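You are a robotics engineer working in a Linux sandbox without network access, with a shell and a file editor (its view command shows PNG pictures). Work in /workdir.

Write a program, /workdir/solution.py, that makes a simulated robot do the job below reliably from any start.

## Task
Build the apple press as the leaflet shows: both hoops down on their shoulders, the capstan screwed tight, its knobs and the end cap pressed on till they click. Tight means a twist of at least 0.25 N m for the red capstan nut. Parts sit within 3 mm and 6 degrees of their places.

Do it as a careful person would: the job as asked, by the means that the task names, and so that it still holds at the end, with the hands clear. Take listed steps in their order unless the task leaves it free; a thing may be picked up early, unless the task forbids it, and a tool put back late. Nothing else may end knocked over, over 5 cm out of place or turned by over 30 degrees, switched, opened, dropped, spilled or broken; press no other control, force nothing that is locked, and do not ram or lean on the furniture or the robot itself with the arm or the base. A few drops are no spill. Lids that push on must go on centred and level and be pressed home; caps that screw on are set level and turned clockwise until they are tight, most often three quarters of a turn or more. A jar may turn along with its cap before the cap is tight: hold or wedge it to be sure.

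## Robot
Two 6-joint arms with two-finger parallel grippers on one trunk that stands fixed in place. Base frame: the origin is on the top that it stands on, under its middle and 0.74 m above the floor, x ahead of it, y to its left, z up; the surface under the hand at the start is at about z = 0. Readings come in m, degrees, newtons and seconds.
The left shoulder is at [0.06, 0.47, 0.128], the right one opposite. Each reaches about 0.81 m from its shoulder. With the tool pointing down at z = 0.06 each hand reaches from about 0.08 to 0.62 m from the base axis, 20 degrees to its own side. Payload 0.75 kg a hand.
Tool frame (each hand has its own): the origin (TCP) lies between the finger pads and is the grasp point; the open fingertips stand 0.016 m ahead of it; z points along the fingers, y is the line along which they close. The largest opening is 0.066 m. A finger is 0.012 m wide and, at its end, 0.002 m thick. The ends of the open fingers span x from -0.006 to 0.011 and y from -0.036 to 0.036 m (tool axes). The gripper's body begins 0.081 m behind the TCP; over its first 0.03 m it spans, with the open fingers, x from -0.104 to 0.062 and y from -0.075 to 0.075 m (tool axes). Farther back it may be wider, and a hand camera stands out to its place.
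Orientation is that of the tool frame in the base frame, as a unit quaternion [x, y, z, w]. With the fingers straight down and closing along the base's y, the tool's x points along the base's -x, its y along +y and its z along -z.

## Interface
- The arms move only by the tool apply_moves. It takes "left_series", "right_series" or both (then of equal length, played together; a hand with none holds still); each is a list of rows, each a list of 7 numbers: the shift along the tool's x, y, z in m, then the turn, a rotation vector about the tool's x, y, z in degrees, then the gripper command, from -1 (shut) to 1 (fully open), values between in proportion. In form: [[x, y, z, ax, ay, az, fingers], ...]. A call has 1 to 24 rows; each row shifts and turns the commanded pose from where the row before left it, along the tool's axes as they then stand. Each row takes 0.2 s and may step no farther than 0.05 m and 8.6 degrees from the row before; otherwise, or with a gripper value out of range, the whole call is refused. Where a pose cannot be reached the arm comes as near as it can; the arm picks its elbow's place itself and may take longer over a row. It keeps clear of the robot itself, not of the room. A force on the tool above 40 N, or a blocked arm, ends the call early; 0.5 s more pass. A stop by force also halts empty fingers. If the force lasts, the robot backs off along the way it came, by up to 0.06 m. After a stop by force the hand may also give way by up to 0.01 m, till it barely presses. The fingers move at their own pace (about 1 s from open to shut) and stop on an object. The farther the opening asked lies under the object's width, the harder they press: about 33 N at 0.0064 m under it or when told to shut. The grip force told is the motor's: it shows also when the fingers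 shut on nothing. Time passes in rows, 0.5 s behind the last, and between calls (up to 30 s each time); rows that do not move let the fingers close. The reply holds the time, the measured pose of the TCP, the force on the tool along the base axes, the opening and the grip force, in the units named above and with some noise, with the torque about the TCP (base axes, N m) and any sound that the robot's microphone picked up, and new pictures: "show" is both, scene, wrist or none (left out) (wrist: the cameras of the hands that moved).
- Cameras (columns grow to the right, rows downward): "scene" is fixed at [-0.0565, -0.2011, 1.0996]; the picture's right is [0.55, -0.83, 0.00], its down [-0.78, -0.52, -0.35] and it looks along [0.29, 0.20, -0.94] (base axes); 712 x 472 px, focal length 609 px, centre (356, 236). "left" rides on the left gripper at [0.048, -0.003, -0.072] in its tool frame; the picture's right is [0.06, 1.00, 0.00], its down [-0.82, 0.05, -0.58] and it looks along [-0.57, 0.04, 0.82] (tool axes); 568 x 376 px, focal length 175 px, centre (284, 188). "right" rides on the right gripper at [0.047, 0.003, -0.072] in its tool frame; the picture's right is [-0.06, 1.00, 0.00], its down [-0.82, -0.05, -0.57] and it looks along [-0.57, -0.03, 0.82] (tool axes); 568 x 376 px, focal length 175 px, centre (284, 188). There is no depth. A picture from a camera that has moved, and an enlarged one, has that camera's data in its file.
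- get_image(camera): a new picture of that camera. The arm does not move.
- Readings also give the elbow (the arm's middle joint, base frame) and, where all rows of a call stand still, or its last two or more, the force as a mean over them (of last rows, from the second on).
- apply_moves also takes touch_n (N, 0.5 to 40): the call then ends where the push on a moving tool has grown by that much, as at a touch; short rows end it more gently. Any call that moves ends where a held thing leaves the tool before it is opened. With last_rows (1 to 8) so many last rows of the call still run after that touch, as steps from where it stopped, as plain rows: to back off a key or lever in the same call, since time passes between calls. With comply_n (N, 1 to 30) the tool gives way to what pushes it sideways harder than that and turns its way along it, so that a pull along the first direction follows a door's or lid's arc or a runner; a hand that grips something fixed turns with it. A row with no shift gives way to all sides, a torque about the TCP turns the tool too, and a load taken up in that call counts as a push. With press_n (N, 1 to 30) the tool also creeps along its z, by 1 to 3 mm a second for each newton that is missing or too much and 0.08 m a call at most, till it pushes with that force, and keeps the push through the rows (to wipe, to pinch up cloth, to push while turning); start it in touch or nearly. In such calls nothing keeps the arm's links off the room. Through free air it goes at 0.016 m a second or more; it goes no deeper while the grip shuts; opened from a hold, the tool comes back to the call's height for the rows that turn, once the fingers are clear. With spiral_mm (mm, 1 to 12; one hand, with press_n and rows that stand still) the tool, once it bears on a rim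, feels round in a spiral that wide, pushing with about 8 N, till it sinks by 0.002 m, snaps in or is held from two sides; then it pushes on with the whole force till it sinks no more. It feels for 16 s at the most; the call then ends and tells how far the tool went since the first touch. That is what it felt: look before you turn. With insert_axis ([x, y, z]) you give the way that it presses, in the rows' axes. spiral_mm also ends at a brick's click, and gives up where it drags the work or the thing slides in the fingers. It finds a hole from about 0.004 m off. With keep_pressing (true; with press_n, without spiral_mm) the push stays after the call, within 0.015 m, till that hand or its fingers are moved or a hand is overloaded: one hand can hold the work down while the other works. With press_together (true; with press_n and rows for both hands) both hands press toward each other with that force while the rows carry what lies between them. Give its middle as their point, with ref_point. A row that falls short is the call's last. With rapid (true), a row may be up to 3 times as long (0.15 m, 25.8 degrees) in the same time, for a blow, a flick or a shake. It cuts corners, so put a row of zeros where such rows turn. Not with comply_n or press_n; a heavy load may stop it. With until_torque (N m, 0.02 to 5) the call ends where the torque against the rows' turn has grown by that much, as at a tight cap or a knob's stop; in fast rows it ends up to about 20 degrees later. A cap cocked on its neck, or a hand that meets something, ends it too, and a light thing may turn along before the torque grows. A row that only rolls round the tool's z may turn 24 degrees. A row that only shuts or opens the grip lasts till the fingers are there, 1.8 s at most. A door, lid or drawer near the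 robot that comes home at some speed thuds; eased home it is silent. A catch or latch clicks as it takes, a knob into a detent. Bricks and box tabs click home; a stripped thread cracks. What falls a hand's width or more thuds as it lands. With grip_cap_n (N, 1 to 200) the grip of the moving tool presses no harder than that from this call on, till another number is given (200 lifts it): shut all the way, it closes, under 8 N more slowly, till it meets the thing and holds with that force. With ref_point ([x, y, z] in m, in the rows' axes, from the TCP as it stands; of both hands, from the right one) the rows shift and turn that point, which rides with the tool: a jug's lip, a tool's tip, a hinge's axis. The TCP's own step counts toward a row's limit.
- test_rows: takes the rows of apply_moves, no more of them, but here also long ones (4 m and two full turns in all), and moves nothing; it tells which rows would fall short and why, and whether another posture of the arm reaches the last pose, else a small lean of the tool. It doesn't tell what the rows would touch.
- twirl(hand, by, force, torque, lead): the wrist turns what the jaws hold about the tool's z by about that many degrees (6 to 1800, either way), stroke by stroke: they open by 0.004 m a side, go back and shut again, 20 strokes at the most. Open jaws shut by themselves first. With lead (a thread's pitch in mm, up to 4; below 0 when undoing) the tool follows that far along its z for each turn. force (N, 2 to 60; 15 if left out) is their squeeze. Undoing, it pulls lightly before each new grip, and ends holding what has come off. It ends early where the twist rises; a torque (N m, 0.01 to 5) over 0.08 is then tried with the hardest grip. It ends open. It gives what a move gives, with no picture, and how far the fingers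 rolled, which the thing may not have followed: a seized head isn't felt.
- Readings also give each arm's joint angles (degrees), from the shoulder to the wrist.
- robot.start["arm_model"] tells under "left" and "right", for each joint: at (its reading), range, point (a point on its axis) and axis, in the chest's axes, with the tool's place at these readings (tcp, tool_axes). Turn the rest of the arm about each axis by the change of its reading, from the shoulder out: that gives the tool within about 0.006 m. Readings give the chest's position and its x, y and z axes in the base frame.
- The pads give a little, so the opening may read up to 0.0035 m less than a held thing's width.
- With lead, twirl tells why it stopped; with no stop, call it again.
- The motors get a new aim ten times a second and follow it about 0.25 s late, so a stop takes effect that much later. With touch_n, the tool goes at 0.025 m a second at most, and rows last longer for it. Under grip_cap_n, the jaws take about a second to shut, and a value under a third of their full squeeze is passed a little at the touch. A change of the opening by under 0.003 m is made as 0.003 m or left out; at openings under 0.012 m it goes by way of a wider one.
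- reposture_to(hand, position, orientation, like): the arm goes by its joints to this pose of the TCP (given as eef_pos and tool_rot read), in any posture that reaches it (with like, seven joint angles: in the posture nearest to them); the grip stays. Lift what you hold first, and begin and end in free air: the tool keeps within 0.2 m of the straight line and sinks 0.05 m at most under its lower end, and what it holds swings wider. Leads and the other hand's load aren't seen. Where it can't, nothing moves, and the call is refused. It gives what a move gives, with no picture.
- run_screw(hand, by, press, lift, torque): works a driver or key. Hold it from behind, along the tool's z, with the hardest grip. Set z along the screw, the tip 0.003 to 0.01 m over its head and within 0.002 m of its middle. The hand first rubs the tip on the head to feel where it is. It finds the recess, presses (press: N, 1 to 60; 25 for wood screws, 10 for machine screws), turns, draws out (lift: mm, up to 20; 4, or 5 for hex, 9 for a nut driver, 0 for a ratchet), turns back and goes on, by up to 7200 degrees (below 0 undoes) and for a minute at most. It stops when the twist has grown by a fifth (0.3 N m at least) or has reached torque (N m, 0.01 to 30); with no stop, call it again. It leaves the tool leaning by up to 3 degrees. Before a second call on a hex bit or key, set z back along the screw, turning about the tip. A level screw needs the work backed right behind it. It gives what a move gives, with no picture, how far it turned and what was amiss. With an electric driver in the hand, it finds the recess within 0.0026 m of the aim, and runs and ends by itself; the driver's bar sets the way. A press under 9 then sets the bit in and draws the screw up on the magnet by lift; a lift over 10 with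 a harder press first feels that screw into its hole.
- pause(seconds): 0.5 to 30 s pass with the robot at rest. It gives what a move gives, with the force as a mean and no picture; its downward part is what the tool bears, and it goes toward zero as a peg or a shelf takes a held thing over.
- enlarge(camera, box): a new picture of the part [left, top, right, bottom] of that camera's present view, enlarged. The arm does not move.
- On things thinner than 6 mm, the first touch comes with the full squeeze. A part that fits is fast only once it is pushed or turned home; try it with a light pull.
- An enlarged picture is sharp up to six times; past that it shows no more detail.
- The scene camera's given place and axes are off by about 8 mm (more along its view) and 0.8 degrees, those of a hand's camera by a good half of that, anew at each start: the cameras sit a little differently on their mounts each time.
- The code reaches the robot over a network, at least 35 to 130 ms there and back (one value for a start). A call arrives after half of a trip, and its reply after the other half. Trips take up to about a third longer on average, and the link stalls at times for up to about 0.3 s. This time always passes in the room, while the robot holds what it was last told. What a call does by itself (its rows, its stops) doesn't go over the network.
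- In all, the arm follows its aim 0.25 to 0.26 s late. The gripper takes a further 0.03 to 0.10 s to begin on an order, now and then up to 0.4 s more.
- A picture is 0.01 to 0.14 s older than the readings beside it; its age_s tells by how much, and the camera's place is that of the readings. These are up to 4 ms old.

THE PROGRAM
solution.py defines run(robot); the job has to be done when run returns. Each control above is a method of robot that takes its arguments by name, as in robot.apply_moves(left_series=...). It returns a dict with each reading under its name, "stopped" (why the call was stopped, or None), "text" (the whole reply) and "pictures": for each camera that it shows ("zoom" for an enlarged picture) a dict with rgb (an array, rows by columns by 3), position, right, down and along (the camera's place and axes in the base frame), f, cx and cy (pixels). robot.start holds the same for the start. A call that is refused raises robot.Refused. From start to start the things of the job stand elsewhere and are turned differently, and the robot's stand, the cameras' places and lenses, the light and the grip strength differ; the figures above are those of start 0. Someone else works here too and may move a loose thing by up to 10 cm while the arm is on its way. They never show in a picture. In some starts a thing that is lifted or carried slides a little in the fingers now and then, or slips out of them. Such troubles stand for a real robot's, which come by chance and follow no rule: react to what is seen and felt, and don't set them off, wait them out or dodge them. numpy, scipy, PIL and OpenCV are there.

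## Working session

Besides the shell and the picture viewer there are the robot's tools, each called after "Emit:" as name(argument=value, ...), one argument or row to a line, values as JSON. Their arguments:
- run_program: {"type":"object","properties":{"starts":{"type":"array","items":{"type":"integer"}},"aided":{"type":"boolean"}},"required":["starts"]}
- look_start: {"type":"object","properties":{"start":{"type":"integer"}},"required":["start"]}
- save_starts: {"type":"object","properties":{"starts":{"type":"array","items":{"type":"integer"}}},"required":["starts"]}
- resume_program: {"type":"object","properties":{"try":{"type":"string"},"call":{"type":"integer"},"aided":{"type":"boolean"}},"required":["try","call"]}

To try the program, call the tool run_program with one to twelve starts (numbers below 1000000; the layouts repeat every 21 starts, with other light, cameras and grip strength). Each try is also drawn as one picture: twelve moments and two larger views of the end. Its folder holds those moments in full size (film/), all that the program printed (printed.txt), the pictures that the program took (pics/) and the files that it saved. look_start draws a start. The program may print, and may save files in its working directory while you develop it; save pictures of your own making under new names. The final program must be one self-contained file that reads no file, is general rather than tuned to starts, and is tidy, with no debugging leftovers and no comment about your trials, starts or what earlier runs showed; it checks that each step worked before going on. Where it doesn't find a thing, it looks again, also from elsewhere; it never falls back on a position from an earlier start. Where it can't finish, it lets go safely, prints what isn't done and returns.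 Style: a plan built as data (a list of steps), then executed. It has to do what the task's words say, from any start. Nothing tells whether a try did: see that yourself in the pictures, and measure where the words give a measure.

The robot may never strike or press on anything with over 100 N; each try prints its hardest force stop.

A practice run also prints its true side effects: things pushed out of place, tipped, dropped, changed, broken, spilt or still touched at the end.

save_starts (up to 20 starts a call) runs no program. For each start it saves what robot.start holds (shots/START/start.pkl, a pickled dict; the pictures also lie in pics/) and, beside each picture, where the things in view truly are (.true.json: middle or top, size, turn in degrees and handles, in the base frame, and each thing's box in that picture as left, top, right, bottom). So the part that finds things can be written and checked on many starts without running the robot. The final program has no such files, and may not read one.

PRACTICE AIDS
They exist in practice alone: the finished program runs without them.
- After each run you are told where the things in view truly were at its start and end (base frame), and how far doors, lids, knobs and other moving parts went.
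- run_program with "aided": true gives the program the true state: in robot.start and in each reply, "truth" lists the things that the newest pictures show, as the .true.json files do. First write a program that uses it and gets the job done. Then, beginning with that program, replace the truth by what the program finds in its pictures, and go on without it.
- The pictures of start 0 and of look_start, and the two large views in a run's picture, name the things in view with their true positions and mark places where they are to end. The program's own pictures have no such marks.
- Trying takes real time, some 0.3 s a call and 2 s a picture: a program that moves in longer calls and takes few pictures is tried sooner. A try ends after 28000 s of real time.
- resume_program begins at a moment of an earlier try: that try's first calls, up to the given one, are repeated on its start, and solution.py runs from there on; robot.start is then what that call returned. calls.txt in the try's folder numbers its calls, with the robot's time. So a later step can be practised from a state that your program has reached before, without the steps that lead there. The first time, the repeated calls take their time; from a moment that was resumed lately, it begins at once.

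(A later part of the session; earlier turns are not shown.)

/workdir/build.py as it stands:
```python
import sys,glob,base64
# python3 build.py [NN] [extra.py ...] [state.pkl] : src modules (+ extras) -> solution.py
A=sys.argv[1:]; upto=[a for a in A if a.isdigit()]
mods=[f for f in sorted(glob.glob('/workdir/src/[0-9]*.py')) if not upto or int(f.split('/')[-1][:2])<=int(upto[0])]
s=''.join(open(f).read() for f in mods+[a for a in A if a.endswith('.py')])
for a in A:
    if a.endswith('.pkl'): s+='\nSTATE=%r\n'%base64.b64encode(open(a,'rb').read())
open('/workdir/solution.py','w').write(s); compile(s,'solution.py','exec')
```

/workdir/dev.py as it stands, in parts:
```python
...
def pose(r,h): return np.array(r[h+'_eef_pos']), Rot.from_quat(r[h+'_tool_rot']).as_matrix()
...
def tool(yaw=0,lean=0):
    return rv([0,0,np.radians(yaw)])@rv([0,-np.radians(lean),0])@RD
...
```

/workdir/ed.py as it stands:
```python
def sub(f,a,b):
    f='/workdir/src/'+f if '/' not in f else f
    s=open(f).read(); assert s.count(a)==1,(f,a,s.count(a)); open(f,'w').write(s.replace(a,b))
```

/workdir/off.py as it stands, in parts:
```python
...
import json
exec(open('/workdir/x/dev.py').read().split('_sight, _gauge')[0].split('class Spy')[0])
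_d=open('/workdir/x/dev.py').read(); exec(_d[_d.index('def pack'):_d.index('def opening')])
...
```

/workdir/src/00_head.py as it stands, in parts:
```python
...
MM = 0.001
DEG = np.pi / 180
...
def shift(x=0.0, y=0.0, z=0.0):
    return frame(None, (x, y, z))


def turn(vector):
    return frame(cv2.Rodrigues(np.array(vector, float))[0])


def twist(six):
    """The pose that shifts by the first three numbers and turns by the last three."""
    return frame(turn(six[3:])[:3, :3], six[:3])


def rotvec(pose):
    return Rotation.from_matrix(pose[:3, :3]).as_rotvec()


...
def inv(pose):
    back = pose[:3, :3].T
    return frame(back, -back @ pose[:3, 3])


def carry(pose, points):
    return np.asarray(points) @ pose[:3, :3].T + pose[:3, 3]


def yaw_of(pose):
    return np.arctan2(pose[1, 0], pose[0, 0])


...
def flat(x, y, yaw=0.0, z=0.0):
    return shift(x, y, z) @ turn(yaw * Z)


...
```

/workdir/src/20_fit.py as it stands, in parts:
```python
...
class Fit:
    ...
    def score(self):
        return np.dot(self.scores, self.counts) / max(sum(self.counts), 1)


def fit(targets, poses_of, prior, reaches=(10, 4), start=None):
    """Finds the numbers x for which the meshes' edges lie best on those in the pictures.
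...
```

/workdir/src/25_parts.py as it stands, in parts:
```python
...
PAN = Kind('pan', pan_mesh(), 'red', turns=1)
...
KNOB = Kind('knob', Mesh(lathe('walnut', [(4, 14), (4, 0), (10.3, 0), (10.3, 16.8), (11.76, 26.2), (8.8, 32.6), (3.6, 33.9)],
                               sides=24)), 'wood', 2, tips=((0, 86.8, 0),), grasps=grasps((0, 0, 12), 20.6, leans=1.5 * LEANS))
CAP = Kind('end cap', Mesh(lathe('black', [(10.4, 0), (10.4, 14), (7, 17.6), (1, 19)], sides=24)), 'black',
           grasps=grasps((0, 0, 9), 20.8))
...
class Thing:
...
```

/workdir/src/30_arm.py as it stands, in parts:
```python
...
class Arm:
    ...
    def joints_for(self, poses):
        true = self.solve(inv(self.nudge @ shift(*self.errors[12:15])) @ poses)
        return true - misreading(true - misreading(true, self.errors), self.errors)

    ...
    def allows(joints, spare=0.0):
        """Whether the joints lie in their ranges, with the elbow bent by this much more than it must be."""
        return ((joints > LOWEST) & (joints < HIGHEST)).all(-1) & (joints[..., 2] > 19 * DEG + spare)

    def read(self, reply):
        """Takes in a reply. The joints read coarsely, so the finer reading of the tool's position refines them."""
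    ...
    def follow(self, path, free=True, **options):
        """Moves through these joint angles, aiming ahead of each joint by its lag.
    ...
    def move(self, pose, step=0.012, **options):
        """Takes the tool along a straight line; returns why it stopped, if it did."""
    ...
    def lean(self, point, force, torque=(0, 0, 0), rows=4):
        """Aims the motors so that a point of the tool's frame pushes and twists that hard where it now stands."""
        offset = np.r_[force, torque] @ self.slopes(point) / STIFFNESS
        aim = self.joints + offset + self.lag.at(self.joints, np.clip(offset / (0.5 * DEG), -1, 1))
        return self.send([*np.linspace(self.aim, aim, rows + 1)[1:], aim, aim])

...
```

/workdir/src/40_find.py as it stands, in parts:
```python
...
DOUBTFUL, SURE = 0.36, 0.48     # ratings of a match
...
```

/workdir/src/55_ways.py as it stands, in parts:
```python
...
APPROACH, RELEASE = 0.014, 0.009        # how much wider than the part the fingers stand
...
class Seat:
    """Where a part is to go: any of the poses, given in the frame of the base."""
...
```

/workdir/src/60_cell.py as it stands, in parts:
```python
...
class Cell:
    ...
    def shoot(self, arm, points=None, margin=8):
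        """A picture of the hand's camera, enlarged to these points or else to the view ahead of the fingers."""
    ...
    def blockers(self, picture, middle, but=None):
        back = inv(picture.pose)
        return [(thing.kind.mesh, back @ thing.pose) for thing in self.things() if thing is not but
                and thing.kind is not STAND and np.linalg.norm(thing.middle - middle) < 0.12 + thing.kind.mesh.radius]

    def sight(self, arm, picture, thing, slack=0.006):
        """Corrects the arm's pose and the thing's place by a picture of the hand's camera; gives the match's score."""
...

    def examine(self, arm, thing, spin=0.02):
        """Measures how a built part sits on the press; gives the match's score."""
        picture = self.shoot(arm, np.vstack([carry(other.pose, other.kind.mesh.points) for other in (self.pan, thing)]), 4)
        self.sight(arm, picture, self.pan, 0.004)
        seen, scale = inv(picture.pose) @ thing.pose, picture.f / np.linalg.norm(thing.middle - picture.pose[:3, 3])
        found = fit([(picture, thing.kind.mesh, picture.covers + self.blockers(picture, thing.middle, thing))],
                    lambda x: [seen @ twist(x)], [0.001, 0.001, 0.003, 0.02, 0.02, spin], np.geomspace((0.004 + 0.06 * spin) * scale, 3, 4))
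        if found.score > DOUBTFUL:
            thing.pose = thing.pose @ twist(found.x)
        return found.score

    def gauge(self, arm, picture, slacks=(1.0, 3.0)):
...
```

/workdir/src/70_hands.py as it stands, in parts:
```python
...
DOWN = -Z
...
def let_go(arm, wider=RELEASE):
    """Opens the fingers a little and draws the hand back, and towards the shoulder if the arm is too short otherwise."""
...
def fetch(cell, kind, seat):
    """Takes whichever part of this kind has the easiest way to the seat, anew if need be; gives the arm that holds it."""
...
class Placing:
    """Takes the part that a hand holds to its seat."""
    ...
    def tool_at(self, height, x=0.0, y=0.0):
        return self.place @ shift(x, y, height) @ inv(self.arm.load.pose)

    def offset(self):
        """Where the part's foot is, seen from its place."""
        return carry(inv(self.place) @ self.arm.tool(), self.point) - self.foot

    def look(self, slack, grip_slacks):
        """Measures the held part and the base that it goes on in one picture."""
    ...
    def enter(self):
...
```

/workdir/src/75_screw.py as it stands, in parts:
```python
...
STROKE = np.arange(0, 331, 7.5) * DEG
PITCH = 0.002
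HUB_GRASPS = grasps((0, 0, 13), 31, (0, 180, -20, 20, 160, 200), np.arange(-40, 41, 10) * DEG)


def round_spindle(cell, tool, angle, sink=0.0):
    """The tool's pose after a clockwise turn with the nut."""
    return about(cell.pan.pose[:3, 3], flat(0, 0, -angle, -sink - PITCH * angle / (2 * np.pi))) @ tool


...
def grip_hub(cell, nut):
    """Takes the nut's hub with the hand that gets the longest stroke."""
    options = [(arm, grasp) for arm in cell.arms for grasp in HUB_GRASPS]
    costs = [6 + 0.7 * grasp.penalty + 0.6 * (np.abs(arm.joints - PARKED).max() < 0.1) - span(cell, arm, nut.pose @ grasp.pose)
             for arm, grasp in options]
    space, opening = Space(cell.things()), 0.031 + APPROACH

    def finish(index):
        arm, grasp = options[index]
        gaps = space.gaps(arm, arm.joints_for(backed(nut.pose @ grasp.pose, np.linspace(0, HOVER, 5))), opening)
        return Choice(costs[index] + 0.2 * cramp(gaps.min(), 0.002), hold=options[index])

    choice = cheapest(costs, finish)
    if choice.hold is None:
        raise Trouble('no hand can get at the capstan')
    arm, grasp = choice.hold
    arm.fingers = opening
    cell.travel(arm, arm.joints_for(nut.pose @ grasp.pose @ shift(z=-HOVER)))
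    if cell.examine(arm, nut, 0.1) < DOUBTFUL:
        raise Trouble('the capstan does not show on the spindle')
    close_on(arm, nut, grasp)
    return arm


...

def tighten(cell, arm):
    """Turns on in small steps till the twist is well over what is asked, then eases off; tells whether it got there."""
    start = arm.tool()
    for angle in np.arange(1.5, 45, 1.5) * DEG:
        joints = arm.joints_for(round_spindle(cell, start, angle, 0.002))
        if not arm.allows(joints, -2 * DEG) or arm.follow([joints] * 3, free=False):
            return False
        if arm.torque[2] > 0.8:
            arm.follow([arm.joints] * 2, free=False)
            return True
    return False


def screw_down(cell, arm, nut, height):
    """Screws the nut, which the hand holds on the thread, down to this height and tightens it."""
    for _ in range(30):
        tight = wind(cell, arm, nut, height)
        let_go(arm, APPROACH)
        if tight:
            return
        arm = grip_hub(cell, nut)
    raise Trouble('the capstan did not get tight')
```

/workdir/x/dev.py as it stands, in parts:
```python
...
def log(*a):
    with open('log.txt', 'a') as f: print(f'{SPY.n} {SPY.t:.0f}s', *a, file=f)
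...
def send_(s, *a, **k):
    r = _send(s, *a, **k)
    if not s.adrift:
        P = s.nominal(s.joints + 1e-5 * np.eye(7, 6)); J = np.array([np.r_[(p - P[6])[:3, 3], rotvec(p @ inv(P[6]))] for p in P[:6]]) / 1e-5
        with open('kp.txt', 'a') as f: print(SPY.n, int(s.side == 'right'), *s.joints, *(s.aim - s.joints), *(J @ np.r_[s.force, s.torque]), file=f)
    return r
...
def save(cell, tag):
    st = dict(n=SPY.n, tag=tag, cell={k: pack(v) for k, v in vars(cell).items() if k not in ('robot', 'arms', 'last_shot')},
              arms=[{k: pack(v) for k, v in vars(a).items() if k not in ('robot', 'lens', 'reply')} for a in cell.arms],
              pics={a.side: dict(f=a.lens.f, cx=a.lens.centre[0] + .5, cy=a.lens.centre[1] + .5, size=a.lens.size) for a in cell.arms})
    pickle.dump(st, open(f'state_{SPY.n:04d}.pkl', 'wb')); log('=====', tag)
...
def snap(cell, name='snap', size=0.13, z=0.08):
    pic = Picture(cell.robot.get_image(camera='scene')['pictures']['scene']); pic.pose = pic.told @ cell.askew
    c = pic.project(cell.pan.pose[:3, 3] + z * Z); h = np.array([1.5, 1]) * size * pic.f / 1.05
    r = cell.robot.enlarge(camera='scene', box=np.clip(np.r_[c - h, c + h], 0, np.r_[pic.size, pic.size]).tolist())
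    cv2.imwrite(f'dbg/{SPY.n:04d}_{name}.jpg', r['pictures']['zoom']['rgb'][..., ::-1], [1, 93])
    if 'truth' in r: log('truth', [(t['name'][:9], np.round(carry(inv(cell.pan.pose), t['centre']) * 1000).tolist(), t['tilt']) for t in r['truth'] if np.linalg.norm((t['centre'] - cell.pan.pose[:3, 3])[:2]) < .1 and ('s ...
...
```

```bash
cd /workdir; cat runs/028_start0/kp.txt | wc -l; grep -E "^ *[0-9]+ .*apply" runs/027_start0/log.txt | tail -12 | cut -c1-200; grep XX runs/027_start0/log.txt | tail -14
```

```text
7
722 1277s   apply r n=3  p=[348.9 -19.8 152.7] F=[4.   4.2  4.13] T=[-0.2  -0.01  0.27] o=31.6 
723 1278s   apply r n=3  p=[348.6 -19.9 152.7] F=[-0.6  -1.63  0.37] T=[0.02 0.06 0.21] o=31.3 
725 1280s   apply r n=3  p=[348.8 -20.  152.6] F=[4.18 5.56 5.51] T=[-0.2   0.02  0.16] o=31.3 
726 1281s   apply r n=3  p=[348.6 -20.  152.7] F=[-1.89 -3.23  0.78] T=[-0.25  0.05  0.11] o=31.3 
728 1282s   apply r n=3  p=[348.8 -20.4 152.8] F=[3.88 4.5  4.29] T=[-0.21  0.01  0.14] o=31.0 
729 1284s   apply r n=3  p=[349.2 -20.5 152.8] F=[3.48 4.69 4.36] T=[-0.24  0.02  0.13] o=31.0 
731 1285s   apply r n=3  p=[349.2 -20.6 152.7] F=[4.72 6.33 5.57] T=[-0.22  0.02  0.08] o=30.7 
732 1287s   apply r n=3  p=[348.7 -20.6 152.8] F=[-3.56 -5.22  0.02] T=[ 0.07 -0.06  0.03] o=30.7 
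734 1288s   apply r n=3  p=[348.5 -20.6 152.8] F=[2.97 3.55 4.75] T=[-0.26  0.02  0.2 ] o=30.4 
735 1290s   apply r n=3  p=[348.3 -20.5 152.8] F=[2.18 1.8  2.13] T=[-0.36  0.04  0.55] o=30.4 
737 1291s   apply r n=3  p=[348.2 -20.7 152.7] F=[4.44 3.85 4.92] T=[-0.32  0.07  1.15] o=30.7 
738 1292s   apply r n=3  p=[348.2 -20.8 152.7] F=[ 1.1  -1.92  0.81] T=[-0.13 -0.02  1.4 ] o=30.7 
719 1274s XX aim -7.4 yaw 10.2 Tz 0.36 
721 1275s XX aim -5.9 yaw 8.7 Tz 0.30 0.54 cap 18.2 z 139.0 pan 0.5
722 1277s XX aim -4.4 yaw 7.0 Tz 0.27 
724 1278s XX aim -2.9 yaw 5.2 Tz 0.21 0.56 cap 18.1 z 138.9 pan 0.5
725 1280s XX aim -1.4 yaw 3.9 Tz 0.16 
727 1281s XX aim 0.1 yaw 2.3 Tz 0.11 0.54 cap 18.1 z 138.7 pan 0.5
728 1282s XX aim 1.6 yaw 0.7 Tz 0.14 
730 1284s XX aim 3.1 yaw -1.1 Tz 0.13 0.52 cap 18.1 z 138.8 pan 0.5
731 1285s XX aim 4.6 yaw -2.3 Tz 0.08 
733 1287s XX aim 6.1 yaw -4.3 Tz 0.03 0.52 cap 18.3 z 138.5 pan 0.5
734 1288s XX aim 7.6 yaw -5.1 Tz 0.20 
736 1290s XX aim 9.1 yaw -6.2 Tz 0.55 0.51 cap 18.1 z 138.2 pan 0.5
737 1291s XX aim 10.6 yaw -6.8 Tz 1.15 
739 1292s XX aim 12.1 yaw -7.5 Tz 1.40 0.50 cap 17.5 z 137.9 pan 0.5
```

```bash
cd /workdir; cat > x/e12.py <<'E'
def experiment(cell):
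    arm=cell.arms[1]; nut=cell.built[-1]; arm.fingers=0; nut.pose=nut.pose@turn(8*DEG*Z)
    for stroke in range(2):
        start=arm.tool()
        for angle in np.arange(3,200,3)*DEG:
            joints=arm.joints_for(round_spindle(cell,start,angle,0.002))
            if not arm.allows(joints,-2*DEG): break
            s=arm.follow([joints]*3,free=False); log('XX',round(angle/DEG),f'{-yaw_of(arm.tool()@inv(start))/DEG%360:.1f} Tz {arm.torque[2]:.2f} Fz {arm.force[2]:.1f} o {arm.opening*1000:.1f}',s)
            if s or arm.torque[2]>2: break
        nut.pose=round_spindle(cell,nut.pose,-yaw_of(arm.tool()@inv(start))%(2*np.pi))
        arm.follow([arm.joints]*2,free=False); let_go(arm,APPROACH); cell.examine(arm,nut,.15); snap(cell)
        if stroke==0: arm=grip_hub(cell,nut)
E
python3 build.py x/dev.py x/e12.py runs/026_start0/state_0678.pkl
```

```text
(no output)
```

Emit:
resume_program(
  try="026_start0",
  call=678,
  aided=true,
)

```text
start 0: the program ran to its end; ended at 1362 s after 101 calls; force stops 0; side effects: none; picture: runs/029_start0/film.png
truly, at the start (base frame, m): red press pan middle [0.336, -0.022, 0.086], turned -89.0 degrees; oak stave middle [0.291, 0.377, 0.049], turned -13.0 degrees; oak stave middle [0.496, 0.286, 0.049], turned 32.0 degrees; oak stave middle [0.088, 0.23, 0.049], turned -15.0 degrees; oak stave middle [0.067, 0.296, 0.049], turned -106.0 degrees; oak stave middle [0.506, 0.059, 0.049], turned -46.0 degrees; oak stave middle [0.443, 0.221, 0.049], turned 20.0 degrees; oak stave middle [0.437, 0.367, 0.049], turned -173.0 degrees; oak stave middle [0.089, 0.177, 0.049], turned 21.0 degrees; steel drain plate middle [0.392, -0.188, 0.009], turned -73.0 degrees; black hoop middle [0.193,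 -0.344, 0.009], turned -8.0 degrees; silver hoop middle [0.601, 0.279, 0.007], turned 1.0 degrees; wooden press plate middle [0.164, 0.034, 0.014], turned -90.0 degrees; round beech block middle [0.399, 0.153, 0.014], turned -130.0 degrees; round beech block middle [0.52, 0.153, 0.014], turned 174.0 degrees; brass thrust washer middle [0.316, -0.403, 0.005], turned -103.0 degrees
truly, at the end (base frame, m): red press pan middle [0.328, -0.012, 0.086], turned -172.0 degrees; oak stave middle [0.338, -0.078, 0.075], turned -171.0 degrees; oak stave middle [0.322, 0.032, 0.075], turned 8.0 degrees; oak stave middle [0.275, -0.031, 0.075], turned 98.0 degrees; oak stave middle [0.375, -0.055, 0.075], turned -126.0 degrees; oak stave middle [0.385, -0.014, 0.075], turned -81.0 degrees; oak stave middle [0.285, 0.01, 0.075], turned 53.0 degrees; oak stave middle [0.363, 0.022, 0.075], turned -36.0 degrees; oak stave middle [0.297, -0.068, 0.075], turned 144.0 degrees; steel drain plate middle [0.33, -0.022, 0.035], turned -145.0 degrees; black hoop middle [0.329, -0.024, 0.067], turned -86.0 degrees; silver hoop middle [0.331, -0.023, 0.107], turned -64.0 degrees; wooden press plate middle [0.329, -0.022, 0.058], turned 156.0 degrees; round beech block middle [0.33, -0.022, 0.114], turned 117.0 degrees; round beech block middle [0.33, -0.022, 0.086], turned 71.0 degrees; brass thrust washer middle [0.33, -0.023, 0.132], turned 152.0 degrees
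```

```bash
cd /workdir; grep -E "XX|examine|truth|sight|Trace|rror" runs/029_start0/log.txt | cut -c1-250; grep -iE "crack|click|sound|heard" runs/029_start0/log.txt | head
```

```text
679 1235s XX 3 0.8 Tz 0.34 Fz 3.9 o 30.4 None
680 1236s XX 6 4.0 Tz 0.39 Fz 7.7 o 30.4 None
681 1238s XX 9 6.9 Tz 0.41 Fz 9.2 o 30.4 None
682 1239s XX 12 9.7 Tz 0.43 Fz 7.8 o 30.4 None
683 1240s XX 15 12.4 Tz 0.58 Fz 4.4 o 30.4 None
684 1242s XX 18 15.7 Tz 0.47 Fz 4.6 o 30.4 None
685 1243s XX 21 18.1 Tz 0.88 Fz 1.5 o 30.4 None
686 1244s XX 24 21.7 Tz 0.48 Fz 2.8 o 30.7 None
687 1245s XX 27 24.7 Tz 0.53 Fz 8.2 o 30.7 None
688 1247s XX 30 27.7 Tz 0.53 Fz 7.3 o 30.7 None
689 1248s XX 33 29.9 Tz 0.98 Fz 1.5 o 30.7 None
690 1249s XX 36 33.3 Tz 0.59 Fz 4.1 o 30.7 None
691 1250s XX 39 36.6 Tz 0.57 Fz 4.2 o 30.7 None
692 1252s XX 42 39.8 Tz 0.61 Fz 10.9 o 30.7 None
693 1253s XX 45 42.6 Tz 0.63 Fz 8.0 o 30.7 None
694 1254s XX 48 45.2 Tz 0.66 Fz 7.2 o 30.7 None
695 1255s XX 51 48.3 Tz 0.67 Fz 5.9 o 30.7 None
696 1256s XX 54 51.3 Tz 0.67 Fz 1.7 o 30.7 None
697 1258s XX 57 54.3 Tz 0.69 Fz 0.1 o 30.7 None
698 1259s XX 60 57.6 Tz 0.67 Fz 1.1 o 30.7 None
699 1260s XX 63 60.3 Tz 0.69 Fz 5.1 o 30.7 None
700 1262s XX 66 63.3 Tz 0.71 Fz 8.9 o 30.7 None
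701 1263s XX 69 66.2 Tz 0.75 Fz 8.3 o 30.7 None
702 1264s XX 72 69.3 Tz 0.81 Fz 4.8 o 30.7 None
703 1266s XX 75 71.9 Tz 0.74 Fz 8.1 o 30.7 None
704 1267s XX 78 75.3 Tz 0.81 Fz 10.6 o 30.7 None
705 1268s XX 81 78.4 Tz 0.85 Fz 8.1 o 30.7 None
706 1269s XX 84 81.0 Tz 0.87 Fz 5.8 o 30.7 None
707 1270s XX 87 82.4 Tz 1.80 Fz 8.1 o 30.7 None
708 1272s XX 90 85.1 Tz 1.83 Fz 6.3 o 31.6 None
709 1273s XX 93 90.0 Tz 0.90 Fz 6.0 o 31.3 None
710 1274s XX 96 92.9 Tz 0.92 Fz 6.4 o 31.3 None
711 1275s XX 99 94.0 Tz 1.82 Fz 6.8 o 31.3 None
715 1280s sight pan 0.71 tool moved [0.43 0.06 0.74] [-0.03  0.07  0.31] thing [-0.2  -0.37] -2.0
715 1280s examine capstan 0.56 moved [ 0.49 -0.68  1.89][-0.9  -0.81  7.81] at [ -0.59  -0.59 135.91][ -0.68   0.42 -64.27]
717 1280s truth [('steel dra', [-0.0, 0.0, 35.0], 0), ('black hoo', [-0.0, -1.0, 67.0], 0), ('silver ho', [-0.0, 1.0, 107.0], 0), ('wooden pr', [-0.0, -1.0, 58.0], 0), ('round bee', [-0.0, 1.0, 114.0], 0), ('round bee', [-0.0, 0.0, 86.0], 0), ('brass
721 1290s sight pan 0.68 tool moved [-0.29 -0.54 -0.64] [ 0.01 -0.11 -0.01] thing [0.13 0.25] 0.1
721 1290s examine capstan 0.59 moved [-0.82  0.18 -0.04][ 0.15 -0.06 -0.2 ] at [ -0.91  -0.02 135.87][ -0.58   0.28 -64.53]
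726 1298s XX 3 2.5 Tz 0.29 Fz 5.8 o 31.6 None
727 1300s XX 6 5.4 Tz 0.24 Fz 6.6 o 31.6 None
728 1301s XX 9 8.7 Tz 0.17 Fz 4.1 o 31.3 None
729 1302s XX 12 11.8 Tz 0.12 Fz 0.3 o 31.0 None
730 1303s XX 15 15.0 Tz 0.08 Fz 0.1 o 30.7 None
731 1305s XX 18 17.9 Tz 0.02 Fz 9.4 o 30.2 None
732 1306s XX 21 20.2 Tz 0.42 Fz 2.5 o 30.2 None
733 1307s XX 24 23.0 Tz 0.64 Fz -0.5 o 30.2 None
734 1308s XX 27 25.9 Tz 0.56 Fz 2.0 o 30.7 None
735 1310s XX 30 28.7 Tz 0.53 Fz -3.2 o 31.0 None
736 1311s XX 33 31.7 Tz 0.56 Fz -5.3 o 31.0 None
737 1312s XX 36 34.8 Tz 0.50 Fz 1.3 o 31.3 None
738 1313s XX 39 38.6 Tz 0.18 Fz 2.0 o 31.0 None
739 1315s XX 42 41.3 Tz 0.30 Fz 2.2 o 30.4 None
740 1316s XX 45 42.9 Tz 0.98 Fz 0.7 o 30.4 None
741 1317s XX 48 45.4 Tz 1.21 Fz 3.0 o 31.3 None
742 1318s XX 51 48.3 Tz 1.39 Fz 2.1 o 31.9 None
743 1320s XX 54 51.6 Tz 1.33 Fz -0.3 o 32.8 None
744 1321s XX 57 54.6 Tz 1.39 Fz 0.2 o 33.1 None
745 1322s XX 60 57.0 Tz 1.66 Fz 7.5 o 34.2 None
746 1323s XX 63 60.0 Tz 1.68 Fz 1.6 o 34.8 None
747 1324s XX 66 63.0 Tz 1.66 Fz 3.2 o 36.0 None
748 1326s XX 69 66.2 Tz 1.53 Fz -0.8 o 36.8 None
749 1327s XX 72 69.4 Tz 1.58 Fz -1.1 o 36.8 None
750 1328s XX 75 71.7 Tz 1.92 Fz 5.6 o 36.8 None
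751 1330s XX 78 74.6 Tz 1.89 Fz 3.6 o 38.6 None
752 1331s XX 81 77.8 Tz 1.64 Fz 1.5 o 38.6 None
753 1332s XX 84 80.6 Tz 1.87 Fz 7.4 o 38.6 None
754 1333s XX 87 83.2 Tz 1.90 Fz 5.5 o 38.9 None
755 1334s XX 90 86.9 Tz 1.67 Fz 0.4 o 38.9 None
756 1336s XX 93 89.7 Tz 1.65 Fz 4.0 o 38.9 None
757 1337s XX 96 92.1 Tz 1.82 Fz 5.4 o 38.9 None
758 1338s XX 99 95.6 Tz 1.75 Fz 6.3 o 39.4 None
759 1339s XX 102 98.5 Tz 1.75 Fz 3.9 o 39.7 None
760 1341s XX 105 101.6 Tz 1.56 Fz 4.3 o 39.7 None
761 1342s XX 108 104.5 Tz 1.80 Fz 2.0 o 39.7 None
762 1343s XX 111 107.3 Tz 1.67 Fz 3.2 o 39.7 None
763 1344s XX 114 110.3 Tz 1.78 Fz 7.9 o 39.7 None
764 1346s XX 117 112.6 Tz 1.96 Fz 3.9 o 40.0 None
765 1347s XX 120 116.7 Tz 1.54 Fz 4.3 o 39.7 None
766 1348s XX 123 119.7 Tz 1.63 Fz 1.4 o 39.7 None
767 1349s XX 126 122.3 Tz 1.84 Fz 8.5 o 39.7 None
768 1351s XX 129 125.6 Tz 1.70 Fz 0.6 o 40.0 None
769 1352s XX 132 128.3 Tz 1.79 Fz 7.4 o 40.0 None
770 1353s XX 135 130.8 Tz 1.89 Fz 3.9 o 40.3 None
771 1354s XX 138 133.7 Tz 1.96 Fz 10.6 o 40.6 None
772 1356s XX 141 137.2 Tz 1.81 Fz 3.0 o 40.6 None
773 1357s XX 144 139.8 Tz 2.05 Fz 6.5 o 40.6 None
777 1362s sight pan 0.20 tool moved [0. 0. 0.] [-0.  0. -0.] thing [0. 0.] 0.0
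777 1362s examine capstan 0.09 moved [0. 0. 0.][-0.  0.  0.] at [  0.68   0.6  135.09][ -0.08  -0.84 155.66]
779 1362s truth [('steel dra', [-16.0, -1.0, 35.0], 0), ('black hoo', [-17.0, -3.0, 67.0], 0), ('silver ho', [-15.0, -1.0, 107.0], 0), ('wooden pr', [-17.0, -1.0, 58.0], 0), ('round bee', [-16.0, -1.0, 114.0], 0), ('round bee', [-16.0, -1.0, 86.0], 0
```

```bash
cd /workdir
python3 - <<'E'
from ed import sub
s=open('/workdir/src/75_screw.py').read()
a=s.index('def tighten'); b=s.index('def screw_down')
s=s[:a]+'''def tighten(cell, arm):
    """Turns on in small steps till the twist stays well over what is asked; tells whether it got there.

    Where the nut sticks, the hand eases off and tries again, since the whole press would turn under more twist.
    """
    start, angle, twists = arm.tool(), 0.0, [0.0]
    while min(twists[-6:]) < 0.58 and sum(twist > 1.25 for twist in twists) < 5:
        angle += (1.5 if twists[-1] < 1.25 else -3) * DEG
        joints = arm.joints_for(round_spindle(cell, start, angle, 0.002))
        if len(twists) > 100 or not arm.allows(joints, -2 * DEG) or arm.follow([joints] * 3, free=False):
            return False
        twists.append(arm.torque[2])
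    return True


'''+s[b:]
open('/workdir/src/75_screw.py','w').write(s)
sub('60_cell.py','''    def examine(self, arm, thing, spin=0.02):
        """Measures how a built part sits on the press; gives the match's score."""
        picture = self.shoot(arm, np.vstack([carry(other.pose, other.kind.mesh.points) for other in (self.pan, thing)]), 4)
        self.sight(arm, picture, self.pan, 0.004)
        seen, scale = inv(picture.pose) @ thing.pose, picture.f / np.linalg.norm(thing.middle - picture.pose[:3, 3])
        found = fit([(picture, thing.kind.mesh, picture.covers + self.blockers(picture, thing.middle, thing))],
                    lambda x: [seen @ twist(x)], [0.001, 0.001, 0.003, 0.02, 0.02, spin], np.geomspace((0.004 + 0.06 * spin) * scale, 3, 4))
        if found.score > DOUBTFUL:
            thing.pose = thing.pose @ twist(found.x)
        return found.score
''','''    def examine(self, arm, thing, guesses=(np.eye(4),), spreads=(0.001, 0.001, 0.003, 0.02, 0.02, 0.1)):
        """Measures how a built part sits on the press, starting from each of some guesses; gives the match's score."""
        poses = [thing.pose @ guess for guess in guesses]
        picture = self.shoot(arm, np.vstack([carry(self.pan.pose, PAN.mesh.points), *(carry(pose, thing.kind.mesh.points) for pose in poses)]), 4)
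        self.sight(arm, picture, self.pan, 0.004)
        back, scale = inv(picture.pose), picture.f / np.linalg.norm(thing.middle - picture.pose[:3, 3])
        targets = [(picture, thing.kind.mesh, picture.covers + self.blockers(picture, thing.middle, thing))]
        fits = [fit(targets, lambda x: [back @ thing.pose @ guess @ twist(x)], spreads, np.geomspace(0.007 * scale, 3, 3)) for guess in guesses]
        found, guess = max(zip(fits, guesses), key=lambda pair: pair[0].score)
        if found.score > DOUBTFUL:
            thing.pose = thing.pose @ guess @ twist(found.x)
        return found.score
''')
sub('75_screw.py',"cell.examine(arm, nut, 0.1) < DOUBTFUL","cell.examine(arm, nut, SPINS) < DOUBTFUL")
sub('75_screw.py',"PITCH = 0.002\n","PITCH = 0.002\nSPINS = [turn(angle * DEG * Z) for angle in range(-84, 96, 12)]\n")
sub('/workdir/x/dev.py',"    if not s.adrift:\n","    if True:\n")
sub('/workdir/x/dev.py',"print(SPY.n, int(s.side == 'right'),","print(SPY.n, int(s.side == 'right') + 2 * s.adrift,")
E
cat > x/e11.py <<'E'
def note(p,tag): log(tag,p.offset()/MM,'tilt',rotvec(inv(p.place)@p.arm.tool()@p.arm.load.pose)/DEG,'drop',p.choice.drop,'grip at',carry(inv(p.place),p.arm.tool()[:3,3])/MM,'z',(inv(p.place)@p.arm.tool())[:3,2])
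def experiment(cell):
    arm=cell.arms[1]; nut=cell.built[-1]; arm.fingers=0; log('tight',tighten(cell,arm)); arm.follow([arm.joints]*2,free=False); let_go(arm,APPROACH); cell.examine(arm,nut,SPINS); save(cell,'tight')
    nut.pose=cell.pan.pose@flat(0,0,yaw_of(inv(cell.pan.pose)@nut.pose),.137)
    for kind,seat in [(KNOB,Seat(nut,shift(x,0,.0159)@KNOB.twins,.0161)) for x in (.0521,-.0521)]+[(CAP,Seat(cell.pan,shift(z=.158)@CAP.twins,.014))]:
        arm=fetch(cell,kind,seat); save(cell,'has '+kind.name)
        p=Placing(cell,arm,seat); p.enter(); save(cell,'entered')
        for h in (.008,.004,0):
            arm.move(p.tool_at(h),.002,free=False); note(p,f'down {h}')
        for f in (5,10,15,20,25,30):
            arm.lean(p.point,f*DOWN); note(p,f'lean {f}'); click='click' in arm.reply['text']; p.look(.002,(.5,2)); note(p,'seen')
            if click: break
        arm.lean(p.point,0*DOWN); let_go(arm); t=Thing(kind,p.place); cell.built.append(t); cell.examine(arm,t); snap(cell); save(cell,kind.name+' on')
E
python3 build.py x/dev.py x/e11.py runs/026_start0/state_0678.pkl
```

```text
(no output)
```

Emit:
resume_program(
  try="026_start0",
  call=678,
  aided=true,
)

```text
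start 0: the program ran to its end; ended at 1402 s after 109 calls; force stops 2, the hardest at 55 N; side effects: ap capstan is still touched; picture: runs/030_start0/film.png
truly, at the start (base frame, m): red press pan middle [0.336, -0.022, 0.086], turned -89.0 degrees; oak stave middle [0.291, 0.377, 0.049], turned -13.0 degrees; oak stave middle [0.496, 0.286, 0.049], turned 32.0 degrees; oak stave middle [0.088, 0.23, 0.049], turned -15.0 degrees; oak stave middle [0.067, 0.296, 0.049], turned -106.0 degrees; oak stave middle [0.506, 0.059, 0.049], turned -46.0 degrees; oak stave middle [0.443, 0.221, 0.049], turned 20.0 degrees; oak stave middle [0.437, 0.367, 0.049], turned -173.0 degrees; oak stave middle [0.089, 0.177, 0.049], turned 21.0 degrees; steel drain plate middle [0.392, -0.188, 0.009], turned -73.0 degrees; black hoop middle [0.193, -0.344, 0.009], turned -8.0 degrees; silver hoop middle [0.601, 0.279, 0.007], turned 1.0 degrees; wooden press plate middle [0.164, 0.034, 0.014], turned -90.0 degrees; round beech block middle [0.399, 0.153, 0.014], turned -130.0 degrees; round beech block middle [0.52, 0.153, 0.014], turned 174.0 degrees; brass thrust washer middle [0.316, -0.403, 0.005], turned -103.0 degrees
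truly, at the end (base frame, m): red press pan middle [0.337, -0.021, 0.086], turned -88.0 degrees; oak stave middle [0.403, -0.019, 0.075], turned -88.0 degrees; oak stave middle [0.291, -0.023, 0.075], turned 92.0 degrees; oak stave middle [0.349, -0.076, 0.075], turned -178.0 degrees; oak stave middle [0.385, 0.019, 0.075], turned -43.0 degrees; oak stave middle [0.345, 0.034, 0.075], turned 2.0 degrees; oak stave middle [0.309, -0.061, 0.075], turned 138.0 degrees; oak stave middle [0.306, 0.017, 0.075], turned 48.0 degrees; oak stave middle [0.388, -0.059, 0.075], turned -133.0 degrees; black hoop middle [0.347, -0.022, 0.067], turned -5.0 degrees; silver hoop middle [0.347, -0.02, 0.107], turned 17.0 degrees; wooden press plate middle [0.347, -0.022, 0.058], turned -120.0 degrees; round beech block middle [0.347, -0.02, 0.114], turned -159.0 degrees; round beech block middle [0.347, -0.021, 0.086], turned 155.0 degrees; brass thrust washer middle [0.348, -0.021, 0.132], turned -124.0 degrees; red capstan nut middle [0.347, -0.021, 0.153], turned 162.0 degrees
EXC Trouble('the knob does not show in the hand')
```

```bash
cd /workdir; sed -n '/tight True/,$p' runs/030_start0/log.txt | grep -v "  miss" | cut -c1-260 | sed -n '1,4p;16,110p'
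```

```text
711 1275s tight True
712 1276s   apply r n=2  p=[347.1 -22.1 152.1] F=[-1.2  1.1  0.3] T=[-0.03  0.06 -0.36] o=30.4 
713 1277s   apply r n=1  p=[347.2 -22.1 152.2] F=[0.64 1.59 0.67] T=[ 0.01  0.03 -0.06] o=45.5 
714 1279s   apply r n=9  p=[346.1 -22.7 195.3] F=[-4.3 -4.9 -3.4] T=[ 0.01 -0.09 -0.02] o=45.5 
724 1302s   apply l n=9 {'touch_n': 20} p=[102.3 127.6  36.1] F=[-0.3  0.7 -0.5] T=[-0.09 -0.04  0.02] o=34.5 
725 1303s   apply l n=4 {'touch_n': 20} p=[101.5 128.2  34.7] F=[-0.5  1.1 -0.8] T=[-0.06 -0.07  0.01] o=34.5 
726 1304s   apply l n=1  p=[101.4 128.5  34.9] F=[-0.43  0.62 -0.24] T=[ 0.   -0.06  0.  ] o=19.7 
727 1307s   apply l n=9  p=[100.9 128.3  70.5] F=[ 0.6 -2.1 -0.6] T=[ 0.11  0.02 -0.01] o=19.7 
728 1307s gauge knob 0.65 [-0.08  0.03 -1.46][0.2  0.63 0.08]
728 1307s ===== has knob
729 1314s   apply l n=23  p=[399.8 -14.7 184. ] F=[-0.2  2.1 -1.5] T=[-0.08 -0.06  0.  ] o=19.7 
730 1314s gauge knob 0.73 [-0.3   0.06  0.54][ 0.07 -0.9   0.1 ]
730 1314s sight capstan 0.63 tool moved [ 0.59 -0.6  -2.11] [-0.02 -0.4  -0.01] thing [-0.59  0.6 ] 0.1
731 1316s   apply l n=4  p=[398.1 -16.  188.2] F=[ 0.7 -1.2  0.1] T=[ 0.    0.07 -0.05] o=19.7 
732 1316s gauge knob 0.75 [ 0.01 -0.    0.03][ 0.   -0.04  0.  ]
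732 1316s sight capstan 0.67 tool moved [-0.08  0.04 -0.35] [-0.09 -0.14 -0.01] thing [ 0.02 -0.01] 0.1
733 1318s   apply l n=4  p=[398.1 -14.1 179.8] F=[-0.3  3.2 -1.9] T=[-0.06 -0.02 -0.01] o=19.7 
734 1319s   apply l n=4  p=[398.7 -14.7 181.9] F=[ 0.4 -0.8  0.2] T=[ 0.   -0.02 -0.05] o=19.7 
735 1320s   apply l n=3  p=[399.  -14.8 176.5] F=[ 0.2 -0.5  3. ] T=[0.06 0.03 0.01] o=19.7 
736 1325s   apply l n=22  p=[397.6 -15.7 173.6] F=[ 3.7 -6.3  0.3] T=[ 0.    0.03 -0.1 ] o=19.7 
736 1325s ===== entered
737 1326s   apply l n=2  p=[398.5 -15.2 172.2] F=[0.  0.1 4.3] T=[0.09 0.02 0.09] o=19.7 
737 1326s down 0.008 [0.12 0.9  9.89] tilt [-0.02  0.15 -0.29] drop 0.0 grip at [11.35  0.72 23.37] z [-0.87  0.01 -0.49]
738 1328s   apply l n=3  p=[398.9 -15.  167.5] F=[ 0.2 -1.6  2.7] T=[0.08 0.03 0.06] o=19.7 
738 1328s down 0.004 [-0.13  0.72  5.06] tilt [ 0.04  0.02 -0.22] drop 0.0 grip at [11.07  0.54 18.56] z [-0.87  0.01 -0.5 ]
739 1329s   apply l n=3  p=[399.2 -14.7 163.6] F=[ 0.8 -1.3  2.1] T=[0.1  0.06 0.02] o=19.7 
739 1329s down 0 [-0.31  0.41  1.13] tilt [ 0.1  -0.06  0.04] drop 0.0 grip at [10.87  0.27 14.64] z [-0.87  0.01 -0.5 ]
740 1331s   apply l n=6  p=[397.7 -14.2 160.3] F=[ 3.57 -3.35  8.79] T=[ 0.08 -0.25  0.04] o=19.7 
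740 1331s lean 5 [ 1.28  0.31 -2.49] tilt [ 1.43 -1.32  0.5 ] drop 0.0 grip at [12.16 -0.06 11.26] z [-0.86  0.01 -0.52]
741 1331s gauge knob 0.70 [0.22 0.02 0.07][0.09 0.54 0.14]
741 1331s sight capstan 0.54 tool moved [ 0.42 -0.56 -0.47] [ 0.3  -0.13  0.03] thing [-0.05  0.06] -0.1
741 1331s seen [ 0.34  0.53 -2.81] tilt [ 0.93 -0.76  0.65] drop 0.0 grip at [11.51  0.28 10.79] z [-0.86  0.01 -0.52]
742 1333s   apply l n=6  p=[393.5 -14.5 155.3] F=[ 5.03 -5.03 14.61] T=[ 0.29 -0.41 -0.06] o=19.1 
742 1333s lean 10 [ 4.32  1.66 -8.56] tilt [ 4.33 -3.76  2.  ] drop 0.0 grip at [14.77  0.85  5.58] z [-0.83  0.02 -0.56]
743 1333s gauge knob 0.70 [ 6.9   0.25 -0.15][0.88 2.91 1.47]
743 1333s sight capstan 0.56 tool moved [-0.21 -0.07  0.11] [ 0.67 -0.1  -0.04] thing [0.02 0.01] 0.3
743 1333s seen [ 0.26  1.26 -2.72] tilt [ 1.91 -1.02  1.82] drop 0.0 grip at [14.97  1.17  5.69] z [-0.83  0.02 -0.56]
744 1335s   apply l n=6  p=[389.7 -14.1 150.8] F=[10.67 -7.37 21.26] T=[ 0.68 -0.23 -0.81] o=19.7 
744 1335s lean 15 [ 3.73  0.86 -8.53] tilt [ 5.66 -4.85  3.5 ] drop 0.0 grip at [17.85  0.59  0.83] z [-0.79  0.03 -0.61]
745 1335s gauge knob 0.62 [ 6.73  1.17 -1.06][3.01 4.94 4.84]
745 1335s sight capstan 0.54 tool moved [-0.29  0.64  3.13] [-0.03 -0.    0.03] thing [ 0.03 -0.07] -0.3
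745 1335s seen [ 0.54 -0.34  0.93] tilt [-0.13 -0.05  3.87] drop 0.0 grip at [18.41 -0.13  3.96] z [-0.79  0.03 -0.61]
746 1337s   apply l n=6  p=[388.2 -14.6 151.3] F=[ 16.84 -13.03  29.55] T=[ 0.82 -0.36 -1.08] o=21.2 
746 1337s lean 20 [ 1.42 -1.47 -0.57] tilt [ 5.47 -4.43  6.02] drop 0.0 grip at [19.01 -0.96  3.79] z [-0.74  0.06 -0.66]
747 1337s gauge knob 0.74 [1.32 0.63 0.43][3.45 4.73 5.1 ]
747 1337s sight capstan 0.59 tool moved [ 0.23 -0.09  1.9 ] [ 0.12  0.21 -0.1 ] thing [-0.03  0.01] 0.6
747 1337s seen [-0.04 -0.51  2.6 ] tilt [-0.99 -0.27  5.51] drop 0.0 grip at [18.73 -0.62  5.69] z [-0.74  0.07 -0.67]
748 1339s   apply l n=6  p=[387.5 -13.8 151.4] F=[ 1.4  0.  -2.7] T=[ 0.2   0.12 -0.67] o=21.5 stops so far: 1, the hardest at 46 N stopped in row 4 (left hand): the force on the tool passed its limit at 46 N (the readings are from after the stop); the command
748 1339s lean 25 [ 0.58 -1.98  1.74] tilt [ 0.71 -2.33  6.25] drop 0.0 grip at [19.23 -1.96  5.46] z [-0.72  0.08 -0.69]
749 1339s gauge knob 0.71 [ 0.91  0.44 -0.09][0.48 1.75 0.89]
749 1339s sight capstan 0.56 tool moved [-0.23 -0.37  0.16] [ 0.31 -0.1  -0.11] thing [0.03 0.04] 0.8
749 1339s seen [ 0.1  -0.58  2.92] tilt [-0.72 -0.64  5.51] drop 0.0 grip at [19.31 -1.02  5.62] z [-0.72  0.09 -0.69]
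750 1340s   apply l n=6  p=[386.1 -14.6 152.2] F=[ 1.5  0.  -3.3] T=[ 0.1  -0.03 -0.79] o=22.6 stops so far: 2, the hardest at 55 N stopped in row 5 (left hand): the force on the tool passed its limit at 55 N (the readings are from after the stop); the command
750 1340s lean 30 [ 0.83 -1.67  1.06] tilt [ 4.48 -5.64  7.45] drop 0.0 grip at [19.76 -1.77  5.31] z [-0.66  0.13 -0.74]
751 1340s gauge knob 0.75 [1.42 0.88 0.22][3.38 5.79 4.11]
751 1340s sight capstan 0.54 tool moved [-0.85 -0.44 -1.51] [-0.81  0.42 -0.05] thing [0.09 0.05] 0.4
751 1340s seen [0.42 0.02 1.27] tilt [-0.45 -0.6   7.92] drop 0.0 grip at [20.47 -0.77  3.8 ] z [-0.66  0.15 -0.74]
752 1342s   apply l n=6  p=[386.1 -14.5 152.1] F=[ 0.09 -0.15  1.65] T=[ 0.42  0.11 -0.56] o=22.3 stops so far: 2, the hardest at 55 N
753 1344s   apply l n=1  p=[385.4 -15.2 152.1] F=[ 0.   -0.09  0.49] T=[ 0.08  0.06 -0.03] o=32.5 stops so far: 2, the hardest at 55 N
754 1346s   apply l n=9  p=[359.1   1.2 181.8] F=[ 0.3 -0.6  0.7] T=[ 0.06  0.01 -0.02] o=32.5 stops so far: 2, the hardest at 55 N
755 1346s sight pan 0.73 tool moved [ 0.3  -0.69 -0.91] [-0.37  0.1  -0.04] thing [-0.13  0.36] 0.3
755 1346s examine knob 0.80 moved [-0.26  0.43  0.94][-0.55 -0.21  0.19] at [ 48.86 -17.62 153.84][  0.16  -0.82 160.62]
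757 1346s truth [('steel dra', [1.0, 1.0, 35.0], 0), ('black hoo', [1.0, -0.0, 67.0], 0), ('silver ho', [1.0, 2.0, 107.0], 0), ('wooden pr', [1.0, -0.0, 58.0], 0), ('round bee', [1.0, 2.0, 114.0], 0), ('round bee', [1.0, 1.0, 86.0], 0), ('brass thr', [2.0, 1.0
757 1346s ===== knob on
758 1348s   repos l n=0 {'hand': 'left', 'position': [0.361, 0.0, 0.197], 'like': [64.114, 17.152, 0.0, 82.048, -26.449, 47.599, -99.666], 'orientation': [0.938, 0.033, 0.281, 0.202]} p=[359.1   1.5 181.9] F=[-1.2  1.1 -0.4] T=[-0.11  0.05  0.01] o=32.5 stops 
759 1354s   apply l n=24  p=[356.5 530.1 272.6] F=[4.6 0.1 1.3] T=[ 0.05 -0.08 -0.04] o=32.5 stops so far: 2, the hardest at 55 N
760 1356s   apply l n=9  p=[274.7 570.8 287.5] F=[-0.2 -0.7 -0.5] T=[0.04 0.   0.01] o=32.5 stops so far: 2, the hardest at 55 N
761 1362s   apply r n=24  p=[242.8 101.7 220.8] F=[-2.7 -6.4 -2.2] T=[-0.08  0.04 -0.04] o=34.5 stops so far: 2, the hardest at 55 N
762 1365s   apply r n=11  p=[164.9 163.7  60.7] F=[-0.9 -1.3 -1.2] T=[-0.02 -0.01  0.06] o=34.5 stops so far: 2, the hardest at 55 N
763 1365s review: lost [] new [] moved [3.] missing []
764 1365s sight knob 0.63 tool moved [ 0.03 -0.22  0.1 ] [ 0.49  0.08 -0.15] thing [-0.03  0.22] 0.0
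765 1367s   apply r n=5  p=[166.6 169.4  44.8] F=[-1.8 -6.2 -0.7] T=[ 0.03  0.03 -0.02] o=34.5 stops so far: 2, the hardest at 55 N
766 1368s   apply r n=4  p=[166.5 169.1  42.6] F=[-0.1 -3.9 -1.6] T=[0.04 0.03 0.01] o=34.5 stops so far: 2, the hardest at 55 N
767 1371s   apply r n=8 {'touch_n': 20} p=[163.8 182.7  21.6] F=[-1.  -1.5 -1.6] T=[ 0.04  0.02 -0.03] o=34.5 stops so far: 2, the hardest at 55 N
768 1372s   apply r n=1  p=[163.6 182.3  21.5] F=[-0.32 -1.47  0.01] T=[0.03 0.04 0.02] o=20.3 stops so far: 2, the hardest at 55 N
769 1375s   apply r n=9  p=[163.6 183.3  56.2] F=[ 0.5  4.5 -0.6] T=[ 0.03 -0.02 -0.01] o=20.3 stops so far: 2, the hardest at 55 N
770 1375s gauge knob 0.64 [-0.31 -0.16 -1.66][0.58 1.17 0.25]
770 1375s ===== has knob
771 1381s   apply r n=23  p=[287.5   0.9 191.4] F=[0.6 3.7 0.5] T=[-0.02  0.04 -0.03] o=20.3 stops so far: 2, the hardest at 55 N
772 1381s gauge knob 0.46 [-0.1  -0.03  0.16][-0.03 -0.62 -0.02]
772 1381s sight capstan 0.57 tool moved [-0.44 -0.19 -1.27] [-0.05 -0.32 -0.01] thing [0.44 0.19] -0.1
773 1382s   apply r n=4  p=[287.3   0.2 192. ] F=[-0.7 -1.2 -0.5] T=[0.08 0.01 0.05] o=20.3 stops so far: 2, the hardest at 55 N
774 1382s gauge knob 0.45 [-0.01 -0.    0.05][ 0.01 -0.02  0.01]
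774 1382s sight capstan 0.61 tool moved [ 0.02 -0.   -0.25] [-0.08 -0.31  0.01] thing [-0.  0.] -0.0
775 1384s   apply r n=4  p=[286.8   1.3 184.9] F=[0.2 4.5 0.4] T=[-0.04  0.07 -0.01] o=20.3 stops so far: 2, the hardest at 55 N
776 1386s   apply r n=4  p=[286.8   1.2 184.9] F=[0.3 5.1 0.2] T=[-0.04  0.04 -0.04] o=20.3 stops so far: 2, the hardest at 55 N
777 1387s   apply r n=4  p=[286.8   1.2 184.9] F=[ 0.9  3.3 -0.3] T=[-0.02  0.03 -0.04] o=20.3 stops so far: 2, the hardest at 55 N
778 1388s   apply r n=4  p=[286.8   1.1 185. ] F=[-0.8  2.6  1. ] T=[-0.02  0.07 -0.03] o=20.3 stops so far: 2, the hardest at 55 N
779 1390s   apply r n=2  p=[287.1   0.4 179.7] F=[2.1 0.9 1.7] T=[-0.09  0.    0.03] o=20.3 stops so far: 2, the hardest at 55 N
780 1395s   apply r n=22  p=[286.2   0.3 177.4] F=[ 1.   6.7 -0.7] T=[-0.04  0.07  0.  ] o=20.0 stops so far: 2, the hardest at 55 N
780 1395s ===== entered
781 1396s   apply r n=2  p=[286.3   0.2 172.3] F=[-0.7 -2.5  0.3] T=[ 0.06 -0.03  0.05] o=20.0 stops so far: 2, the hardest at 55 N
781 1396s down 0.008 [0.23 0.44 6.31] tilt [0.05 0.07 0.01] drop 0.0 grip at [ 9.13  0.56 20.62] z [-0.86  0.01 -0.5 ]
782 1397s   apply r n=2  p=[286.    0.6 169.2] F=[0.9 0.8 1.4] T=[-0.06 -0.01  0.01] o=20.0 stops so far: 2, the hardest at 55 N
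782 1397s down 0.004 [0.67 0.19 3.18] tilt [ 0.22 -0.17 -0.03] drop 0.0 grip at [ 9.5   0.26 17.53] z [-0.86  0.02 -0.51]
783 1398s   apply r n=2  p=[286.7   0.8 165.6] F=[-1.1  4.4  5.1] T=[-0.09  0.02 -0.05] o=20.0 stops so far: 2, the hardest at 55 N
783 1398s down 0 [-0.15 -0.32 -0.21] tilt [0.02 0.6  0.07] drop 0.0 grip at [ 8.88 -0.19 14.02] z [-0.87  0.01 -0.5 ]
784 1400s   apply r n=6  p=[285.1   0.4 164. ] F=[ 2.84  2.24 13.65] T=[-0.06 -0.3   0.05] o=19.7 stops so far: 2, the hardest at 55 N
784 1400s lean 5 [ 1.65  0.53 -2.22] tilt [-0.35 -1.41 -0.36] drop 0.0 grip at [10.17  0.69 12.31] z [-0.85  0.02 -0.53]
```

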